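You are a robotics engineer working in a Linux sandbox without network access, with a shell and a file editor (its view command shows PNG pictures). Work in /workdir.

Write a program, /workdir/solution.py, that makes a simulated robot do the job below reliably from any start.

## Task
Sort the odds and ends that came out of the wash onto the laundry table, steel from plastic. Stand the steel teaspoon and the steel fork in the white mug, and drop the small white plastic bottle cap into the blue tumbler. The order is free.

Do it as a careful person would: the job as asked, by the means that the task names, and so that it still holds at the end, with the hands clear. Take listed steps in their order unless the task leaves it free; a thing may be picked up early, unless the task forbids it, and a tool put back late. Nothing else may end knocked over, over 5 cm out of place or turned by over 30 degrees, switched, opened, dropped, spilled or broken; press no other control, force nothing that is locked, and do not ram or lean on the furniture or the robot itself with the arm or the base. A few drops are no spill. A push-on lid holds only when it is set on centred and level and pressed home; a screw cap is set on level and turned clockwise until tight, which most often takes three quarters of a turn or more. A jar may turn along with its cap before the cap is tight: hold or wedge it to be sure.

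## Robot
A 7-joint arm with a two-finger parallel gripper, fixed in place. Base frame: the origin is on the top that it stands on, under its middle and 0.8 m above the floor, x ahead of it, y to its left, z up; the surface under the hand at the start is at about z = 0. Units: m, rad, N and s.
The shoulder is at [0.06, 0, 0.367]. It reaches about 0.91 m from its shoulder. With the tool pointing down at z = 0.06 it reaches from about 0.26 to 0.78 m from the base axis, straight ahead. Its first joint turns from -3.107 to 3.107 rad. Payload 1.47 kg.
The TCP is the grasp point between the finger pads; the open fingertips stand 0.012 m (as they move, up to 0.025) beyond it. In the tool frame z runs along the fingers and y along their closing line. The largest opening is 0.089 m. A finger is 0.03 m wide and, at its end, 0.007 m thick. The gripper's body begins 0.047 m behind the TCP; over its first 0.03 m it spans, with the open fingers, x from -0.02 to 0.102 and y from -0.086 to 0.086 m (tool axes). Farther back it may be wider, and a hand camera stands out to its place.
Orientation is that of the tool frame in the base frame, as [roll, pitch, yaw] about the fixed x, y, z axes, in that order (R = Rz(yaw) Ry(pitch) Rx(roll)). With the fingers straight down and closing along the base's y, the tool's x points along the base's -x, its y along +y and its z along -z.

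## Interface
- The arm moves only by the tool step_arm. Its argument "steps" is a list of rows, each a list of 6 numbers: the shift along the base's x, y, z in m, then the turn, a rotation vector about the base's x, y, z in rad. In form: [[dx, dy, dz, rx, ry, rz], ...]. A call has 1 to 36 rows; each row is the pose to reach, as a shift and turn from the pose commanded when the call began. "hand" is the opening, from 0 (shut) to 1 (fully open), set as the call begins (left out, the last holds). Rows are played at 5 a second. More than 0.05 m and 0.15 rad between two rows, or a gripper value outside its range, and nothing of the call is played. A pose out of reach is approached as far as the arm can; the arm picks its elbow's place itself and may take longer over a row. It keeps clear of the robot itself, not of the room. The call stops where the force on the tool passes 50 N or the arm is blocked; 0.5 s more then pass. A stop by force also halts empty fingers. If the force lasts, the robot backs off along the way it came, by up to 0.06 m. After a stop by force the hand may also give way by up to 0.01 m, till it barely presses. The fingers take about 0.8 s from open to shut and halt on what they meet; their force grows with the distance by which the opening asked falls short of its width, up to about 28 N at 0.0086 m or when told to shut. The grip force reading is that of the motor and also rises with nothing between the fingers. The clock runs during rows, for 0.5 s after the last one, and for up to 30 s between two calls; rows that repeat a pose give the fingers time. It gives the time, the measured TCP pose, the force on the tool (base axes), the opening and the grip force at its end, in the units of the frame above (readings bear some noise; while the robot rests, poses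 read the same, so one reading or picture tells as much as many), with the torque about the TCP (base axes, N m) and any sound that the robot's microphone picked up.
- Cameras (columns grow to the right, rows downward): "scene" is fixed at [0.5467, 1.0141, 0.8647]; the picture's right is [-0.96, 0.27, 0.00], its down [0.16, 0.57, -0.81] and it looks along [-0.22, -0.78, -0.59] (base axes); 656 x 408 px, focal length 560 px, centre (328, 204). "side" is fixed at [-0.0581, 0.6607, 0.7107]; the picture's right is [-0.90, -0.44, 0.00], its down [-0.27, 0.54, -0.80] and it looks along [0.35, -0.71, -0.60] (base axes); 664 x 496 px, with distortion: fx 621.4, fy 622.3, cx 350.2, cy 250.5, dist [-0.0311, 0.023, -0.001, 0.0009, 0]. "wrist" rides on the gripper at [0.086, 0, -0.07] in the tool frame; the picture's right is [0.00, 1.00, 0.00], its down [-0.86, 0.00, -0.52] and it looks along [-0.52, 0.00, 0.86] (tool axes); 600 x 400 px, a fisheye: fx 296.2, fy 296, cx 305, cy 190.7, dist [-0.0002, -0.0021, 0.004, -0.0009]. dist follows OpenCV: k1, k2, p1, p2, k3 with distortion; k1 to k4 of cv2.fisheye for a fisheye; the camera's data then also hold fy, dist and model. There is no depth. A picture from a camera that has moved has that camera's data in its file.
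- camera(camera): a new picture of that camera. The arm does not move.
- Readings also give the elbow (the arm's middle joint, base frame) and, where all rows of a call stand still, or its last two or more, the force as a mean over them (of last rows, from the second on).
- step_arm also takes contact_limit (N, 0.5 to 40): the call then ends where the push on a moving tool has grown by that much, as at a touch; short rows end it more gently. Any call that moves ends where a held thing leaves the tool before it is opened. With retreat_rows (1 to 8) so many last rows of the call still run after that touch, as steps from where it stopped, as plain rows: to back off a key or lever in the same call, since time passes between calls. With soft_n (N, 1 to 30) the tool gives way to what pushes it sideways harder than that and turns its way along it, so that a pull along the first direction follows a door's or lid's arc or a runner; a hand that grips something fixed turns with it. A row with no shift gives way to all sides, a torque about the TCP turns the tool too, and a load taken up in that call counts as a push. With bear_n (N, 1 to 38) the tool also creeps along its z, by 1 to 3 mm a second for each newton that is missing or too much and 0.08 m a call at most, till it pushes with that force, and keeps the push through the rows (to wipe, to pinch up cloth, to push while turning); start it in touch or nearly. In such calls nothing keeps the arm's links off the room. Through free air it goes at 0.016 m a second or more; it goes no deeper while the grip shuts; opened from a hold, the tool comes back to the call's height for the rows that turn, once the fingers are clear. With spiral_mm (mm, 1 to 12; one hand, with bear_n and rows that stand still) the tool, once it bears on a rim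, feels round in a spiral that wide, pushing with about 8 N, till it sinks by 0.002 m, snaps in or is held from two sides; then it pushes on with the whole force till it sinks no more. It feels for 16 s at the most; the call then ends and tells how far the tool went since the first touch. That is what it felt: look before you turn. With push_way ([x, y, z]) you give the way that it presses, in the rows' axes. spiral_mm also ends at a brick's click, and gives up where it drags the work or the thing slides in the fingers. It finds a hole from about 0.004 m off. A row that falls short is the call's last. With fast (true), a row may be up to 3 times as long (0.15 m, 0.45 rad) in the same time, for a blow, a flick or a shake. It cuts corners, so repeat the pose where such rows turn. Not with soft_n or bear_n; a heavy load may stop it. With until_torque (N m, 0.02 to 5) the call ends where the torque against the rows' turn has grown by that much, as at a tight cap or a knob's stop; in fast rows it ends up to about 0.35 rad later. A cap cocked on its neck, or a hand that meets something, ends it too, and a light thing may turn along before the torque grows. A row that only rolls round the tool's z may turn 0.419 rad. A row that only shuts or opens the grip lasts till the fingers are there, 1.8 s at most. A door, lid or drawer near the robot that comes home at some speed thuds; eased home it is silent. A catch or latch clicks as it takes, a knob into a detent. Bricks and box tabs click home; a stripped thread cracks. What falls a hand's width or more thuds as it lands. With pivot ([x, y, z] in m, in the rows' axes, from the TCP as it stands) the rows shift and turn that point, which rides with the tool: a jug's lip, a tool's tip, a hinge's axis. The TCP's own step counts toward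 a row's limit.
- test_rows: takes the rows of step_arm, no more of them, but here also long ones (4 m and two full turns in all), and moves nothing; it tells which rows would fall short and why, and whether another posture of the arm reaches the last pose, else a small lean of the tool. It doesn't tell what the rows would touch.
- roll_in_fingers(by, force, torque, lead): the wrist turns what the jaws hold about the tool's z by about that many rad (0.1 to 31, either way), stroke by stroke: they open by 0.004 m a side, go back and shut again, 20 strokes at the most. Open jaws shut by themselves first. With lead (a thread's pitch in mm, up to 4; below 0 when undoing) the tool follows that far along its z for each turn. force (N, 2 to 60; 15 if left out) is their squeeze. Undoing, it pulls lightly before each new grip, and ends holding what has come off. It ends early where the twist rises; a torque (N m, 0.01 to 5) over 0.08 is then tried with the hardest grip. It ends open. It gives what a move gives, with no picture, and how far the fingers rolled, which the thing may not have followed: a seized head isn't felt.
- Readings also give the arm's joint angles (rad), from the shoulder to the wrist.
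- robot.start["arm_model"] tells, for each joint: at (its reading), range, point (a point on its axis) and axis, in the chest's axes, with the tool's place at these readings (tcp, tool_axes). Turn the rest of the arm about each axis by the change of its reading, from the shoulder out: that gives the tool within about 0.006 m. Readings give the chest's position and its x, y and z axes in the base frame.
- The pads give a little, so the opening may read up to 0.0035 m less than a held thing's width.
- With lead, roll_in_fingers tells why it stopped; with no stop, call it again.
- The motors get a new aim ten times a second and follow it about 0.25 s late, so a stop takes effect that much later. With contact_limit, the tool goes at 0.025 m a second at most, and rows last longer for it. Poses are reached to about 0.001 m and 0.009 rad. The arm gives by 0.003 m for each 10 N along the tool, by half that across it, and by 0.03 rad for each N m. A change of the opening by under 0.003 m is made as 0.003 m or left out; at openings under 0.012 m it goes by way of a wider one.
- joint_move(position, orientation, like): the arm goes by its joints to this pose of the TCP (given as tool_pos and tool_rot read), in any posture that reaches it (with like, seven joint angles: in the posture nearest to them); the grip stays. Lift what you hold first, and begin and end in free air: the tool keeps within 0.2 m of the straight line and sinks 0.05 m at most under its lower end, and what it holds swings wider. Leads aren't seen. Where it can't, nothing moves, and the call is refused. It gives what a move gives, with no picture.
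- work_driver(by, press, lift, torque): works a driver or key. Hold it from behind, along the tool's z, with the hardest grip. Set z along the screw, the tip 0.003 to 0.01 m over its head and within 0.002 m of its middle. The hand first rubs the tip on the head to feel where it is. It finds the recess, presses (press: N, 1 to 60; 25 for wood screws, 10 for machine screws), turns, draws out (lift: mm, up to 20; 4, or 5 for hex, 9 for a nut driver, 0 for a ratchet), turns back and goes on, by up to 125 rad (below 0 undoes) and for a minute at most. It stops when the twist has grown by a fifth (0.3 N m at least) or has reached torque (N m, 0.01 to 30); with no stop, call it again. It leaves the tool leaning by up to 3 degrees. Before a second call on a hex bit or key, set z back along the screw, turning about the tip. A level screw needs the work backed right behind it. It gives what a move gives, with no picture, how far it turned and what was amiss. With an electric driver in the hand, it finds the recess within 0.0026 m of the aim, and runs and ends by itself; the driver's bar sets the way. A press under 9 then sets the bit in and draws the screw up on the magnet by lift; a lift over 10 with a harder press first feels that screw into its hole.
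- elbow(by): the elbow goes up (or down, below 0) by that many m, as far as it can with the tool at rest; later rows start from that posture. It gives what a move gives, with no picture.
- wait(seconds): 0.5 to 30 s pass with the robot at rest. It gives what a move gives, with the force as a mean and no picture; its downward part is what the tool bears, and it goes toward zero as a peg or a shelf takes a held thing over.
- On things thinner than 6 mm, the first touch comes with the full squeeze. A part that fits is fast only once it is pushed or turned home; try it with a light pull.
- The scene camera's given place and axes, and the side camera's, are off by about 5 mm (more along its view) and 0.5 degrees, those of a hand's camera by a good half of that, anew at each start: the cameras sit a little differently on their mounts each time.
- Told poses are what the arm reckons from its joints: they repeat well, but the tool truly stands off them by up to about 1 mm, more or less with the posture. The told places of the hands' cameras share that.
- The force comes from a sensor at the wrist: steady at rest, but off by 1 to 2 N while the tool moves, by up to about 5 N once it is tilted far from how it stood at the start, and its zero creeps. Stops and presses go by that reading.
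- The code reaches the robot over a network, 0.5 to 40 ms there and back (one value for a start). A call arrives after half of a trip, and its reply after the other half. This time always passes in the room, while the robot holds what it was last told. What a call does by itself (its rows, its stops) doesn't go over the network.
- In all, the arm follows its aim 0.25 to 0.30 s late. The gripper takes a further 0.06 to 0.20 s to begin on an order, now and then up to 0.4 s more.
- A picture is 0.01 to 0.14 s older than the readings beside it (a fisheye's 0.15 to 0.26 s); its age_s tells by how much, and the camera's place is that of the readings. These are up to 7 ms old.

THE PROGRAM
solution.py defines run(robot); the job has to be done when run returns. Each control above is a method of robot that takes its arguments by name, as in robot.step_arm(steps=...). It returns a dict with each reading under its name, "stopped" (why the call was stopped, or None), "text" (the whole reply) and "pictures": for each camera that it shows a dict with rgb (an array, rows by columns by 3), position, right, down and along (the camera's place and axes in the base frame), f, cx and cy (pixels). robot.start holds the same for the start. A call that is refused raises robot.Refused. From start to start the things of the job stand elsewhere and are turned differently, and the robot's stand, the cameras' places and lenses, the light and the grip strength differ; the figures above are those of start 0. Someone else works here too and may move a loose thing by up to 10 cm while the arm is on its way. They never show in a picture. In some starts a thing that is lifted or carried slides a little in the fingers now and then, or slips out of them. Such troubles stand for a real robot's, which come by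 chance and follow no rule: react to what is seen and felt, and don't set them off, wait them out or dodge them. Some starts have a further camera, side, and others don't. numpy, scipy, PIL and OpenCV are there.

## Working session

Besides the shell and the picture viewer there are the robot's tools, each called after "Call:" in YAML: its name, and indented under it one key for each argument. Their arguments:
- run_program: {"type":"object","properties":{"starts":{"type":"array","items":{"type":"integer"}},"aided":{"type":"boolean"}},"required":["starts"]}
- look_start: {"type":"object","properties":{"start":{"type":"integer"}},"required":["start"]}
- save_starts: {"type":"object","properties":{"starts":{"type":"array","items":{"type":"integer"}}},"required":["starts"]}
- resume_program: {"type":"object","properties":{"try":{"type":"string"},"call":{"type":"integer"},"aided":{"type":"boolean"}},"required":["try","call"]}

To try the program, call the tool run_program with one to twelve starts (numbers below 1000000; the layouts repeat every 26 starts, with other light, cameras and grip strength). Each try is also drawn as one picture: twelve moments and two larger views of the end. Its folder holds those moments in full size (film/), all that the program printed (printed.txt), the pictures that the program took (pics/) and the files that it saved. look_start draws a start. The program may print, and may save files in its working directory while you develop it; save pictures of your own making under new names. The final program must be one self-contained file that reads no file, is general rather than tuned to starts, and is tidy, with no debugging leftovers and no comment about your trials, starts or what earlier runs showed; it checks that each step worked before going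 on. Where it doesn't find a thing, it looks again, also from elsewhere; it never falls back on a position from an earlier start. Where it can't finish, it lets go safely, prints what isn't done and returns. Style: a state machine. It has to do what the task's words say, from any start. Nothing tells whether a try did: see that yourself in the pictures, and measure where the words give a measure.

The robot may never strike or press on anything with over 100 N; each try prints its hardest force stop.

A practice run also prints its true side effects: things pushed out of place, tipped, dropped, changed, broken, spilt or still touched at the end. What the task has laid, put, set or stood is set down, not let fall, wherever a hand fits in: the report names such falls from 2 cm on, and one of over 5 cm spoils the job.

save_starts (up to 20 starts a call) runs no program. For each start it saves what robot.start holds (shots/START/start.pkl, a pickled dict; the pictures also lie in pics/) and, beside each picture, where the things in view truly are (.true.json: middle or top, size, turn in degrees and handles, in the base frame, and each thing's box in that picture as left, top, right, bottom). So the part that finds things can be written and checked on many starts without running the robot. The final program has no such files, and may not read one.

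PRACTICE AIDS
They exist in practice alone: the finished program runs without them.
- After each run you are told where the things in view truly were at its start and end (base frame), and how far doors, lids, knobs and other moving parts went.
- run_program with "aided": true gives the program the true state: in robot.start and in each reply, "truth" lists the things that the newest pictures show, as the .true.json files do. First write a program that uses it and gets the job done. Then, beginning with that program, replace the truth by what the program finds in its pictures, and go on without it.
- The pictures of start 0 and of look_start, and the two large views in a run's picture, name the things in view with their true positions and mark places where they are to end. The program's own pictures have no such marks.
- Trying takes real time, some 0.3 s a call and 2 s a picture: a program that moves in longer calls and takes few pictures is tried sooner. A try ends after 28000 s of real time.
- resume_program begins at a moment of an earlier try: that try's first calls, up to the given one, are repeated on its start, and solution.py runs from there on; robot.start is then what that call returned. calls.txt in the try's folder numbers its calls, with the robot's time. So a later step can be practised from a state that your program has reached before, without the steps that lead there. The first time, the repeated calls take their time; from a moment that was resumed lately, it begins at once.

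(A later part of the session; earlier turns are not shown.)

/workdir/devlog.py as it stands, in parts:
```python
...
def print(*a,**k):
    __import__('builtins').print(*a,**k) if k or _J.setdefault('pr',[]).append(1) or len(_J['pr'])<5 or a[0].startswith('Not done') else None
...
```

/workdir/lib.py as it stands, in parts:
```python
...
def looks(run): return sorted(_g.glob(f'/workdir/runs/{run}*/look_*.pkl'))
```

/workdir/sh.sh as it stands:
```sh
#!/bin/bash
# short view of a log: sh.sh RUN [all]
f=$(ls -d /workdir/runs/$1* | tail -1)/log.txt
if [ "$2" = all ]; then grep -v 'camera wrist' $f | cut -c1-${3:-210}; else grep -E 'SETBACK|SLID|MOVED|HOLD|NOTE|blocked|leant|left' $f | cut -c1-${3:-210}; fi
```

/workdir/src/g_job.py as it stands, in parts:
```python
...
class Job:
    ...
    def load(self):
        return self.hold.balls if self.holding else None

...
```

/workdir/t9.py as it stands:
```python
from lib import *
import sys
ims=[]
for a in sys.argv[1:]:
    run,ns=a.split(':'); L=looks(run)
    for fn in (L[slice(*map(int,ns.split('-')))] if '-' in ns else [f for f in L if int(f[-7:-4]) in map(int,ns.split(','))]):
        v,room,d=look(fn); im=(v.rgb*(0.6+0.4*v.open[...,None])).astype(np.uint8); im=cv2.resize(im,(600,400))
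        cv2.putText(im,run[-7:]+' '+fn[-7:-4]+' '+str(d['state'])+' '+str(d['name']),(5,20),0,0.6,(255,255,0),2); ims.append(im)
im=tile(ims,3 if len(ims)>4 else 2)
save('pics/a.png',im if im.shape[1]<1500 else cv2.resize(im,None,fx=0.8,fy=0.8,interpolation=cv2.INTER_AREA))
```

Call:
run_program:
  starts: [8,9,10,11,12,13,31]
  aided: true

```text
start 8: the program ran to its end; ended at 870 s after 642 calls; force stops 0; side effects: none; picture: runs/020_start8/film.png
truly, at the start (base frame, m): teaspoon middle [0.287, 0.093, 0.002], turned -71.0 degrees; fork middle [0.284, -0.072, 0.002], turned -64.0 degrees; bottle cap middle [0.408, -0.056, 0.008], turned 94.0 degrees; plastic tumbler middle [0.193, 0.264, 0.053], turned 8.0 degrees; laundry window casement middle [0.447, -0.329, 0.692], turned to 0.0 degrees (shut 0.0, open 70.0)
truly, at the end (base frame, m): teaspoon middle [0.53, 0.012, 0.064], turned 111.0 degrees; fork middle [0.566, 0.026, 0.093], turned -16.0 degrees; bottle cap middle [0.193, 0.264, 0.012], turned 160.0 degrees; plastic tumbler middle [0.193, 0.264, 0.053], turned 8.0 degrees; enamel mug middle [0.509, 0.032, 0.043], turned -169.0 degrees
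truly, parts that move: laundry window casement turns from 0 (shut) to 70 (open) degrees: 0 at the start, 0 to 0 on the way, 0 at the end; peg jaw turns from 0 (shut) to 18 (open) degrees: -0 at the start, -0 to -0 on the way, -0 at the end; peg jaw turns from 0 (shut) to 18 (open) degrees: -0 at the start, -0 to -0 on the way, -0 at the end; peg jaw turns from 0 (shut) to 18 (open) degrees: -0 at the start, -0 to -0 on the way, -0 at the end; peg jaw turns from 0 (shut) to 18 (open) degrees: -0 at the start, -0 to -0 on the way, -0 at the end; peg jaw turns from 0 (shut) to 18 (open) degrees: -0 at the start, -0 to -0 on the way, -0 at the end; peg jaw turns from 0 (shut) to 18 (open) degrees: -0 at the start, -0 to -0 on the way, -0 at the end; peg jaw turns from 0 (shut) to 18 (open) degrees: -0 at the start, -0 to -0 on the way, -0 at the end
teaspoon, deliver: it slipped out of the fingers
fork, verify: it is not to be seen in the mug
fork, verify: it is not to be seen in the mug
fork, verify: it is not to be seen in the mug
Not done: the fork was not seen to be in the mug.

start 9: the program ran to its end; ended at 189 s after 125 calls; force stops 0; side effects: none; picture: runs/020_start9/film.png
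truly, at the start (base frame, m): teaspoon middle [0.199, -0.099, 0.002], turned 110.0 degrees; fork middle [0.116, -0.202, 0.002], turned 180.0 degrees; bottle cap middle [0.238, -0.209, 0.008], turned 146.0 degrees; plastic tumbler middle [0.351, -0.157, 0.053], turned -53.0 degrees; enamel mug middle [0.349, -0.366, 0.043], turned 179.0 degrees; laundry window casement middle [0.083, -0.549, 0.692], turned to 0.0 degrees (shut 0.0, open 70.0); clothes peg middle [-0.046, -0.32, 0.009], turned -176.0 degrees; clothes peg middle [-0.046, -0.341, 0.009], turned 4.0 degrees; peg jaw middle [-0.046, -0.35, 0.009], turned to -0.0 degrees (shut 0.0, open 18.0); peg jaw middle [-0.046, -0.311, 0.009], turned to -0.0 degrees (shut 0.0, open 18.0); peg jaw middle [-0.046, -0.288, 0.009], turned to -0.0 degrees (shut 0.0, open 18.0); clothes peg middle [-0.046, -0.372, 0.009], turned -3.0 degrees; clothes peg middle [-0.046, -0.279, 0.009], turned 3.0 degrees; peg jaw middle [-0.046, -0.381, 0.009], turned to -0.0 degrees (shut 0.0, open 18.0); peg jaw middle [-0.046, -0.257, 0.009], turned to -0.0 degrees (shut 0.0, open 18.0); clothes peg middle [-0.046, -0.248, 0.009], turned 3.0 degrees
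truly, at the end (base frame, m): teaspoon middle [0.371, -0.372, 0.057], turned 122.0 degrees; fork middle [0.346, -0.395, 0.088], turned 62.0 degrees; bottle cap middle [0.35, -0.163, 0.012], turned 168.0 degrees; plastic tumbler middle [0.351, -0.157, 0.053], turned -53.0 degrees; enamel mug middle [0.349, -0.366, 0.043], turned 179.0 degrees
truly, parts that move: laundry window casement turns from 0 (shut) to 70 (open) degrees: 0 at the start, 0 to 0 on the way, 0 at the end; peg jaw turns from 0 (shut) to 18 (open) degrees: -0 at the start, -0 to -0 on the way, -0 at the end; peg jaw turns from 0 (shut) to 18 (open) degrees: -0 at the start, -0 to -0 on the way, -0 at the end; peg jaw turns from 0 (shut) to 18 (open) degrees: -0 at the start, -0 to -0 on the way, -0 at the end; peg jaw turns from 0 (shut) to 18 (open) degrees: -0 at the start, -0 to -0 on the way, -0 at the end; peg jaw turns from 0 (shut) to 18 (open) degrees: -0 at the start, -0 to -0 on the way, -0 at the end; peg jaw turns from 0 (shut) to 18 (open) degrees: -0 at the start, -0 to -0 on the way, -0 at the end; peg jaw turns from 0 (shut) to 18 (open) degrees: -0 at the start, -0 to -0 on the way, -0 at the end
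The cap is in the tumbler.
The teaspoon is in the mug.
The fork is in the mug.

start 10: the program ran to its end; ended at 358 s after 223 calls; force stops 0; side effects: none; picture: runs/020_start10/film.png
truly, at the start (base frame, m): teaspoon middle [0.199, 0.117, 0.002], turned -35.0 degrees; fork middle [0.23, 0.32, 0.002], turned 90.0 degrees; bottle cap middle [0.333, 0.245, 0.008], turned 101.0 degrees; plastic tumbler middle [0.093, 0.324, 0.053], turned -129.0 degrees; enamel mug middle [0.36, 0.368, 0.043], turned -178.0 degrees
truly, at the end (base frame, m): teaspoon middle [0.385, 0.366, 0.06], turned 137.0 degrees; mug top [0.376, 0.367, 0.004], turned -179.0 degrees; fork middle [0.397, 0.346, 0.08], turned 140.0 degrees; bottle cap middle [0.092, 0.324, 0.012], turned 143.0 degrees; plastic tumbler middle [0.094, 0.323, 0.053], turned -129.0 degrees; enamel mug middle [0.362, 0.367, 0.043], turned -179.0 degrees
truly, parts that move: peg jaw turns from 0 (shut) to 18 (open) degrees: -0 at the start, -0 to -0 on the way, -0 at the end; peg jaw turns from 0 (shut) to 18 (open) degrees: -0 at the start, -0 to -0 on the way, -0 at the end; peg jaw turns from 0 (shut) to 18 (open) degrees: -0 at the start, -0 to -0 on the way, -0 at the end; peg jaw turns from 0 (shut) to 18 (open) degrees: -0 at the start, -0 to -0 on the way, -0 at the end; peg jaw turns from 0 (shut) to 18 (open) degrees: -0 at the start, -0 to -0 on the way, -0 at the end; peg jaw turns from 0 (shut) to 18 (open) degrees: -0 at the start, -0 to -0 on the way, -0 at the end; peg jaw turns from 0 (shut) to 18 (open) degrees: -0 at the start, -0 to -0 on the way, -0 at the end; peg jaw turns from 0 (shut) to 18 (open) degrees: -0 at the start, -0 to -0 on the way, -0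 at the end
teaspoon, carry: the arm did not arrive: the held thing left the tool; the commanded pose is now the measured one
teaspoon, verify: the arm did not arrive: the held thing left the tool; the commanded pose is now the measured one
teaspoon, grasp: the hand did not arrive: stopped in row 11: the held thing left the tool; the commanded pose is now the measured one
The cap is in the tumbler.

start 11: the program ran to its end; ended at 253 s after 156 calls; force stops 0; side effects: none; picture: runs/020_start11/film.png
truly, at the start (base frame, m): teaspoon middle [0.387, -0.144, 0.002], turned 100.0 degrees; mug top [0.432, 0.042, 0.004], turned -35.0 degrees; fork middle [0.238, 0.029, 0.002], turned 107.0 degrees; bottle cap middle [0.3, -0.233, 0.008], turned 27.0 degrees; plastic tumbler middle [0.291, 0.238, 0.053], turned -46.0 degrees; enamel mug middle [0.444, 0.033, 0.043], turned -35.0 degrees
truly, at the end (base frame, m): teaspoon middle [0.44, 0.031, 0.059], turned 82.0 degrees; mug top [0.432, 0.041, 0.004], turned -34.0 degrees; fork middle [0.415, 0.019, 0.079], turned 47.0 degrees; bottle cap middle [0.287, 0.237, 0.012], turned 65.0 degrees; plastic tumbler middle [0.29, 0.239, 0.053], turned -46.0 degrees; enamel mug middle [0.444, 0.033, 0.043], turned -34.0 degrees
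truly, parts that move: peg jaw turns from 0 (shut) to 18 (open) degrees: -0 at the start, -0 to -0 on the way, -0 at the end; peg jaw turns from 0 (shut) to 18 (open) degrees: -0 at the start, -0 to -0 on the way, -0 at the end; peg jaw turns from 0 (shut) to 18 (open) degrees: -0 at the start, -0 to -0 on the way, -0 at the end; peg jaw turns from 0 (shut) to 18 (open) degrees: -0 at the start, -0 to -0 on the way, -0 at the end; peg jaw turns from 0 (shut) to 18 (open) degrees: -0 at the start, -0 to -0 on the way, -0 at the end; peg jaw turns from 0 (shut) to 18 (open) degrees: -0 at the start, -0 to -0 on the way, -0 at the end; peg jaw turns from 0 (shut) to 18 (open) degrees: -0 at the start, -0 to -0 on the way, -0 at the end
The cap is in the tumbler.
The teaspoon is in the mug.
The fork is in the mug.

start 12: the program ran to its end; ended at 363 s after 233 calls; force stops 0; side effects: none; picture: runs/020_start12/film.png
truly, at the start (base frame, m): teaspoon middle [0.101, -0.179, 0.002], turned -99.0 degrees; mug top [0.164, -0.343, 0.004], turned 156.0 degrees; fork middle [0.215, -0.065, 0.002], turned -160.0 degrees; bottle cap middle [0.181, -0.24, 0.008], turned 95.0 degrees; plastic tumbler middle [0.335, -0.229, 0.053], turned 128.0 degrees; pillowcase middle [0.653, -0.088, 0.009], its own corners [[0.49, -0.229, 0.009], [0.788, -0.232, 0.015], [0.805, 0.034, 0.009], [0.506, 0.038, 0.011]], 100% lying open
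truly, at the end (base frame, m): teaspoon middle [0.2, -0.346, 0.069], turned 177.0 degrees; mug top [0.171, -0.343, 0.004], turned 157.0 degrees; fork middle [0.142, -0.346, 0.08], turned 18.0 degrees; bottle cap middle [0.332, -0.226, 0.012], turned 177.0 degrees; plastic tumbler middle [0.334, -0.23, 0.053], turned 128.0 degrees; enamel mug middle [0.157, -0.337, 0.043], turned 157.0 degrees; peg jaw middle [-0.046, -0.218, 0.009], turned to -0.0 degrees (shut 0.0, open 18.0); clothes peg middle [-0.046, -0.227, 0.009], turned -177.0 degrees; clothes peg middle [-0.046, -0.248, 0.009], turned 3.0 degrees; peg jaw middle [-0.046, -0.257, 0.009], turned to -0.0 degrees (shut 0.0, open 18.0); peg jaw middle [-0.046, -0.381, 0.009], turned to -0.0 degrees (shut 0.0, open 18.0)
truly, parts that move: peg jaw turns from 0 (shut) to 18 (open) degrees: -0 at the start, -0 to -0 on the way, -0 at the end; peg jaw turns from 0 (shut) to 18 (open) degrees: -0 at the start, -0 to -0 on the way, -0 at the end; peg jaw turns from 0 (shut) to 18 (open) degrees: -0 at the start, -0 to -0 on the way, -0 at the end; peg jaw turns from 0 (shut) to 18 (open) degrees: -0 at the start, -0 to -0 on the way, -0 at the end; peg jaw turns from 0 (shut) to 18 (open) degrees: -0 at the start, -0 to -0 on the way, -0 at the end; peg jaw turns from 0 (shut) to 18 (open) degrees: -0 at the start, -0 to -0 on the way, -0 at the end; peg jaw turns from 0 (shut) to 18 (open) degrees: -0 at the start, -0 to -0 on the way, -0 at the end; peg jaw turns from 0 (shut) to 18 (open) degrees: -0 at the start, -0 to -0 on the way, -0 at the end
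fork, deliver: it got stuck on its way into the mug
fork, deliver: it got stuck on its way into the mug
fork, deliver: it got stuck on its way into the mug
The cap is in the tumbler.

start 13: the program ran to its end; ended at 230 s after 145 calls; force stops 0; side effects: none; picture: runs/020_start13/film.png
truly, at the start (base frame, m): teaspoon middle [0.438, -0.021, 0.002], turned 125.0 degrees; mug top [0.506, 0.054, 0.004], turned 53.0 degrees; fork middle [0.21, 0.066, 0.002], turned -166.0 degrees; bottle cap middle [0.286, -0.101, 0.008], turned -178.0 degrees; plastic tumbler middle [0.345, 0.272, 0.053], turned -70.0 degrees; enamel mug middle [0.515, 0.066, 0.043], turned 53.0 degrees; laundry window casement middle [0.483, -0.294, 0.692], turned to 0.0 degrees (shut 0.0, open 70.0)
truly, at the end (base frame, m): teaspoon middle [0.505, 0.04, 0.059], turned 89.0 degrees; mug top [0.506, 0.053, 0.004], turned 54.0 degrees; fork middle [0.504, 0.029, 0.079], turned 89.0 degrees; bottle cap middle [0.345, 0.281, 0.012], turned -146.0 degrees; plastic tumbler middle [0.345, 0.272, 0.053], turned -70.0 degrees; enamel mug middle [0.515, 0.065, 0.043], turned 54.0 degrees; peg jaw middle [0.157, -0.151, 0.009], turned to -0.0 degrees (shut 0.0, open 18.0); clothes peg middle [0.163, -0.157, 0.009], turned -132.0 degrees; clothes peg middle [0.178, -0.173, 0.009], turned 48.0 degrees; peg jaw middle [0.185, -0.179, 0.009], turned to -0.0 degrees (shut 0.0, open 18.0)
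truly, parts that move: laundry window casement turns from 0 (shut) to 70 (open) degrees: 0 at the start, 0 to 0 on the way, 0 at the end; peg jaw turns from 0 (shut) to 18 (open) degrees: -0 at the start, -0 to -0 on the way, -0 at the end; peg jaw turns from 0 (shut) to 18 (open) degrees: -0 at the start, -0 to -0 on the way, -0 at the end; peg jaw turns from 0 (shut) to 18 (open) degrees: -0 at the start, -0 to -0 on the way, -0 at the end; peg jaw turns from 0 (shut) to 18 (open) degrees: -0 at the start, -0 to -0 on the way, -0 at the end; peg jaw turns from 0 (shut) to 18 (open) degrees: -0 at the start, -0 to -0 on the way, -0 at the end; peg jaw turns from 0 (shut) to 18 (open) degrees: -0 at the start, -0 to -0 on the way, -0 at the end; peg jaw turns from 0 (shut) to 18 (open) degrees: -0 at the start, -0 to -0 on the way, -0 at the end
cap, grasp: the jaws shut to 0.0282 m, not to 0.0340 m
The cap is in the tumbler.
The teaspoon is in the mug.
The fork is in the mug.

start 31: the program ran to its end; ended at 224 s after 146 calls; force stops 0; side effects: none; picture: runs/020_start31/film.png
truly, at the start (base frame, m): teaspoon middle [0.107, -0.213, 0.002], turned -143.0 degrees; fork middle [0.324, -0.213, 0.002], turned -125.0 degrees; bottle cap middle [0.229, -0.242, 0.008], turned 134.0 degrees; plastic tumbler middle [0.244, -0.003, 0.053], turned -97.0 degrees; clothes peg middle [-0.046, -0.32, 0.009], turned -176.0 degrees; peg jaw middle [-0.046, -0.311, 0.009], turned to -0.0 degrees (shut 0.0, open 18.0); peg jaw middle [-0.046, -0.288, 0.009], turned to -0.0 degrees (shut 0.0, open 18.0); clothes peg middle [-0.046, -0.341, 0.009], turned 4.0 degrees; clothes peg middle [-0.046, -0.279, 0.009], turned 3.0 degrees; peg jaw middle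 [-0.046, -0.35, 0.009], turned to -0.0 degrees (shut 0.0, open 18.0); peg jaw middle [-0.046, -0.257, 0.009], turned to -0.0 degrees (shut 0.0, open 18.0); clothes peg middle [-0.046, -0.372, 0.009], turned -3.0 degrees; clothes peg middle [-0.046, -0.248, 0.009], turned 3.0 degrees; peg jaw middle [-0.046, -0.381, 0.009], turned to -0.0 degrees (shut 0.0, open 18.0); clothes peg middle [-0.046, -0.227, 0.009], turned -177.0 degrees; peg jaw middle [-0.046, -0.404, 0.009], turned to -0.0 degrees (shut 0.0, open 18.0)
truly, at the end (base frame, m): teaspoon middle [0.272, -0.387, 0.059], turned 98.0 degrees; mug top [0.281, -0.376, 0.004], turned 96.0 degrees; fork middle [0.308, -0.384, 0.078], turned 177.0 degrees; bottle cap middle [0.244, 0.001, 0.012], turned -120.0 degrees; plastic tumbler middle [0.244, -0.004, 0.053], turned -97.0 degrees; enamel mug middle [0.28, -0.361, 0.043], turned 96.0 degrees
truly, parts that move: peg jaw turns from 0 (shut) to 18 (open) degrees: -0 at the start, -0 to -0 on the way, -0 at the end; peg jaw turns from 0 (shut) to 18 (open) degrees: -0 at the start, -0 to -0 on the way, -0 at the end; peg jaw turns from 0 (shut) to 18 (open) degrees: -0 at the start, -0 to -0 on the way, -0 at the end; peg jaw turns from 0 (shut) to 18 (open) degrees: -0 at the start, -0 to -0 on the way, -0 at the end; peg jaw turns from 0 (shut) to 18 (open) degrees: -0 at the start, -0 to -0 on the way, -0 at the end; peg jaw turns from 0 (shut) to 18 (open) degrees: -0 at the start, -0 to -0 on the way, -0 at the end; peg jaw turns from 0 (shut) to 18 (open) degrees: -0 at the start, -0 to -0 on the way, -0 at the end
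cap, grasp: the jaws shut to 0.0280 m, not to 0.0340 m
The cap is in the tumbler.
The teaspoon is in the mug.
The fork is in the mug.
```

```bash
cd /workdir; cat > offs.sh <<'E'
#!/bin/bash
# in-hand offsets of the utensils along a run
grep -E 'off=|STATE (grasp|carry|set_down|deliver)|HOLD' runs/$1/log.txt | grep -v camera | awk '/HOLD/{printf "\n[%s]",$3; next} /STATE/{c=($3=="cap"); if(!c) printf " %s-%s: ",substr($2,1,4),substr($3,1,1); next} !c{match($0,/off=\[[^]]*\]/); o=substr($0,RSTART+5,RLENGTH-6); split(o,a," "); match($0,/p=\[[^]]*\]/); split(substr($0,RSTART+3,RLENGTH-4),p," "); printf "%s(z%.0f %.0f,%.0f)%s%s%s ",$1,p[3]*100,a[1],a[3],(/LEFT/?"LEFT":""),(/TOUCH/?"T":""),(/thud/?"thud":"")}' | cut -c1-${2:-520}; echo
E
chmod +x offs.sh; for s in 8 10 12; do echo == $s; ./offs.sh 020_start$s; done; ./sh.sh 020_start8 s 150 | grep -E 'NOTE|MOVED' | head -8;  ./sh.sh 020_start10 s 150 | grep -E 'NOTE|MOVED|SETB' | head -12
```

```text
== 8

[0B] gras-t: 61(z14 -0,-0)  carr-t: 62(z15 0,0) 63(z17 -0,0) 64(z19 0,-0) 65(z22 -0,-0) 66(z23 0,-0) 67(z23 -0,-0)  deli-t: 74(z13 1,2) 75(z13 8,26)LEFT 
[10A] gras-f: 99(z14 -0,-0)  carr-f: 100(z17 1,4) 101(z21 1,5) 102(z25 1,10) 103(z27 2,15) 104(z28 2,15)  deli-f: 111(z18 2,14) 112(z16 2,14)T 113(z16 3,16) 

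== 10

[-15B] gras-t: 66(z14 1,-1)  set_-t: 67(z15 1,-0) 68(z15 1,-1) 69(z4 1,-1) 70(z3 1,-1)T 71(z3 1,-0) 
[0B] gras-t: 93(z14 2,-0)  carr-t: 94(z19 62,143)LEFTthud 
[-15B] gras-t: 115(z15 2,0)  set_-t: 116(z15 1,0) 117(z15 2,-0) 118(z4 2,0) 119(z3 2,-0)T 120(z3 2,-0) 
[10B] gras-t: 144(z14 -54,110)LEFT 
[0A] gras-f: 163(z14 1,-0)  carr-f: 164(z19 1,4) 165(z27 1,4) 166(z29 1,4)  deli-f: 173(z19 1,4) 174(z17 2,4)T 175(z17 -9,21) 
[0B] gras-t: 196(z14 2,3)  carr-t: 197(z17 2,3) 198(z22 2,3) 199(z21 3,3) 200(z21 3,3) 201(z21 3,5) 202(z22 3,6) 203(z23 3,5)  deli-t: 210(z13 3,2) 211(z12 3,2)T 212(z12 9,19) 

== 12

[0B] gras-t: 60(z14 2,-0)  set_-t: 61(z15 2,-0) 62(z16 1,-0) 63(z15 2,-1) 64(z4 2,-0) 65(z3 2,-1)T 66(z3 2,0) 
[0A] gras-t: 92(z14 1,-0)  carr-t: 93(z18 0,-0) 94(z20 0,-0) 95(z23 0,-0) 96(z24 0,-0) 97(z23 1,0) 98(z23 0,0)  deli-t: 105(z14 1,0) 106(z12 1,0)T 107(z12 -5,25) 
[0A] gras-f: 133(z14 -1,-0)  carr-f: 134(z14 -1,0) 135(z15 -2,1) 136(z17 -1,0) 137(z20 -1,1) 138(z24 -1,1) 139(z30 -2,1) 140(z29 -1,0)  deli-f: 147(z21 -1,-1)T 148(z29 -1,-1)  carr-f: 149(z29 -1,-1)  deli-f: 156(z21 -2,-1)T 157(z29 -1,-2)  carr-f: 158(z28 -2,-2)  deli-f: 165(z21 -2,-2)T 166(z28 -1,-2)  set_-f: 167(z29 -2,-2) 168(z25 -0,-2) 169(z22 -1,-2) 170(z19 -0,-2) 171(z18 -1,-2) 172(z16 -1,-2) 173(z15 -1,-2) 174(z15 -1,-2) 175(z4 -1,-2) 176(z3 -1,-2)T 177(z3 -1,1) 
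[0A] gras-f: 204(z14 -1,0)  carr-f: 205(z14 -1,0) 206(z15 -1,1) 207(z17 -1,0) 208(z19 -1,1) 209(z22 -2,1) 210(z26 -1,0) 211(z28 -1,-0)  deli-f: 218(z19 -2,1) 219(z17 -1,1)T 220(z17 -8,16) 

   NOTE floor 0.54
   NOTE standing 0.73 lean 34 true lean 24 z 0.064 d=[ 0.2294  4.9454 -3.9893]
   NOTE standing 0.28 lean 35 true lean 0 z 0.093 d=[-10.3181   9.8777 -11.3296]
   NOTE standing 0.28 lean 35 true lean 0 z 0.093 d=[-22.0102  -0.5547 -11.6908]
   NOTE standing 0.29 lean 35 true lean 0 z 0.093 d=[-21.5328  -0.8038 -11.6908]
   NOTE standing 0.29 lean 34 true lean 0 z 0.093 d=[ -5.3212   8.445  -10.3244]
   NOTE standing 0.29 lean 35 true lean 0 z 0.093 d=[ -5.9107   9.0883 -10.8456]
   NOTE standing 0.29 lean 34 true lean 0 z 0.093 d=[ -5.3083   8.4624 -10.3244]
   NOTE floor 0.54
SETBACK teaspoon carry the arm did not arrive: the held thing left the tool; the commanded pose is now the measured one
SETBACK teaspoon verify the arm did not arrive: the held thing left the tool; the commanded pose is now the measured one
SETBACK teaspoon grasp the hand did not arrive: stopped in row 11: the held thing left the tool; the commanded pose is now the measured one
   NOTE standing 0.79 lean 31 true lean 39 z 0.077 d=[ 5.372 -4.223  8.674]
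   MOVED fork [0.395, 0.35, 0.077] -> [0.398, 0.346, 0.081] 138.0 55
   MOVED fork [0.399, 0.344, 0.084] -> [0.397, 0.346, 0.08] 140.0 53
   NOTE standing 0.55 lean 30 true lean -35 z 0.06 d=[20.2145 -2.6325  2.2573]
```

```bash
cd /workdir; export OMP_NUM_THREADS=1
python - <<'E'
from lib import *
for r in ('020_start8','020_start10','019_start2','018_start1','020_start12'):
    for f in looks(r):
        d=pickle.load(open(f,'rb'))
        if d['state']=='carry' and d['camera']=='wrist' and d['name']!='cap': print(r,f[-7:-4],d['name'],d['spine'].round(3).ravel())
E
python t9.py 020_start8:108,71,118 020_start10:170,207 019_start2:110
```

```text
020_start8 071 teaspoon [-0.018  0.     0.023  0.112  0.     0.023]
020_start8 108 fork [ 0.031  0.     0.02  -0.151  0.     0.052]
020_start10 170 fork [ 0.018 -0.     0.023 -0.167  0.     0.023]
020_start10 207 teaspoon [-0.023  0.     0.023  0.107  0.     0.023]
019_start2 074 teaspoon [ 0.023  0.     0.023 -0.107 -0.     0.023]
019_start2 112 fork [ 0.019  0.     0.02  -0.141  0.     0.113]
018_start1 067 teaspoon [-0.018 -0.     0.023  0.112  0.     0.023]
018_start1 117 fork [-0.03   0.     0.017  0.144  0.     0.08 ]
020_start12 102 teaspoon [ 0.018  0.     0.023 -0.112  0.     0.023]
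020_start12 144 fork [ 0.018 -0.     0.023 -0.167  0.     0.023]
020_start12 153 fork [ 0.018 -0.     0.023 -0.167  0.     0.023]
020_start12 162 fork [ 0.018 -0.     0.023 -0.167  0.     0.023]
020_start12 215 fork [ 0.018  0.     0.023 -0.167  0.     0.023]
```

```bash
cd /workdir; wc -l src/*.py; cat src/0_head.py
```

```text
   34 src/0_head.py
  137 src/a_arm.py
  250 src/b_room.py
  165 src/c_things.py
  435 src/d_vision.py
  108 src/dd_eyes.py
  234 src/e_plans.py
   90 src/f_body.py
  395 src/g_job.py
 1848 total
"""Stand the teaspoon and the fork in the white mug, and drop the bottle cap into the blue tumbler."""

from collections import Counter
from contextlib import suppress
from dataclasses import dataclass, replace
from enum import Enum, auto
from functools import lru_cache, partial
from itertools import islice, product

import cv2
import numpy as np
from scipy.ndimage import distance_transform_edt
from scipy.optimize import least_squares
from scipy.sparse.csgraph import dijkstra
from scipy.spatial.transform import Rotation

GOALS = {"cap": "tumbler", "teaspoon": "mug", "fork": "mug"}
VESSELS = ("tumbler", "mug")

PLATE = ((-0.14, -0.125, 0.072), (0.14, 0.218, 0.1))    # the plate that the arm stands on
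STAND_MARGIN = 0.008
JOINT_MARGIN = 0.1
JOINT_WEIGHT = np.array([1.5, 1.5, 1.2, 1.2, 0.8, 0.8, 0.5])
TABLE_DEPTH = 0.55
TABLE_SPAN = (-0.3, 0.85)
GRID_CELL, GRID_REACH = 0.01, 90                        # the map of the table: cell size, cells to each side
TRAVEL_HEIGHT = 0.115                                   # hand and load stay above this between places
WOOD_TINT = np.array([0.22, -0.48])                     # log colour ratios of the table top in white light
MOUNT_SPREAD = np.repeat([0.003, 0.005], 3)             # how far the hand's camera may sit off its told place and axes
TRAY_HEIGHT = 0.035
MUG_FLOOR = 0.006
RESTING_LEAN = 0.62                                     # of a utensil whose head has slid across the mug's floor
PINCH_OPENING = 0.033
CAP_OPENING = 0.054
```

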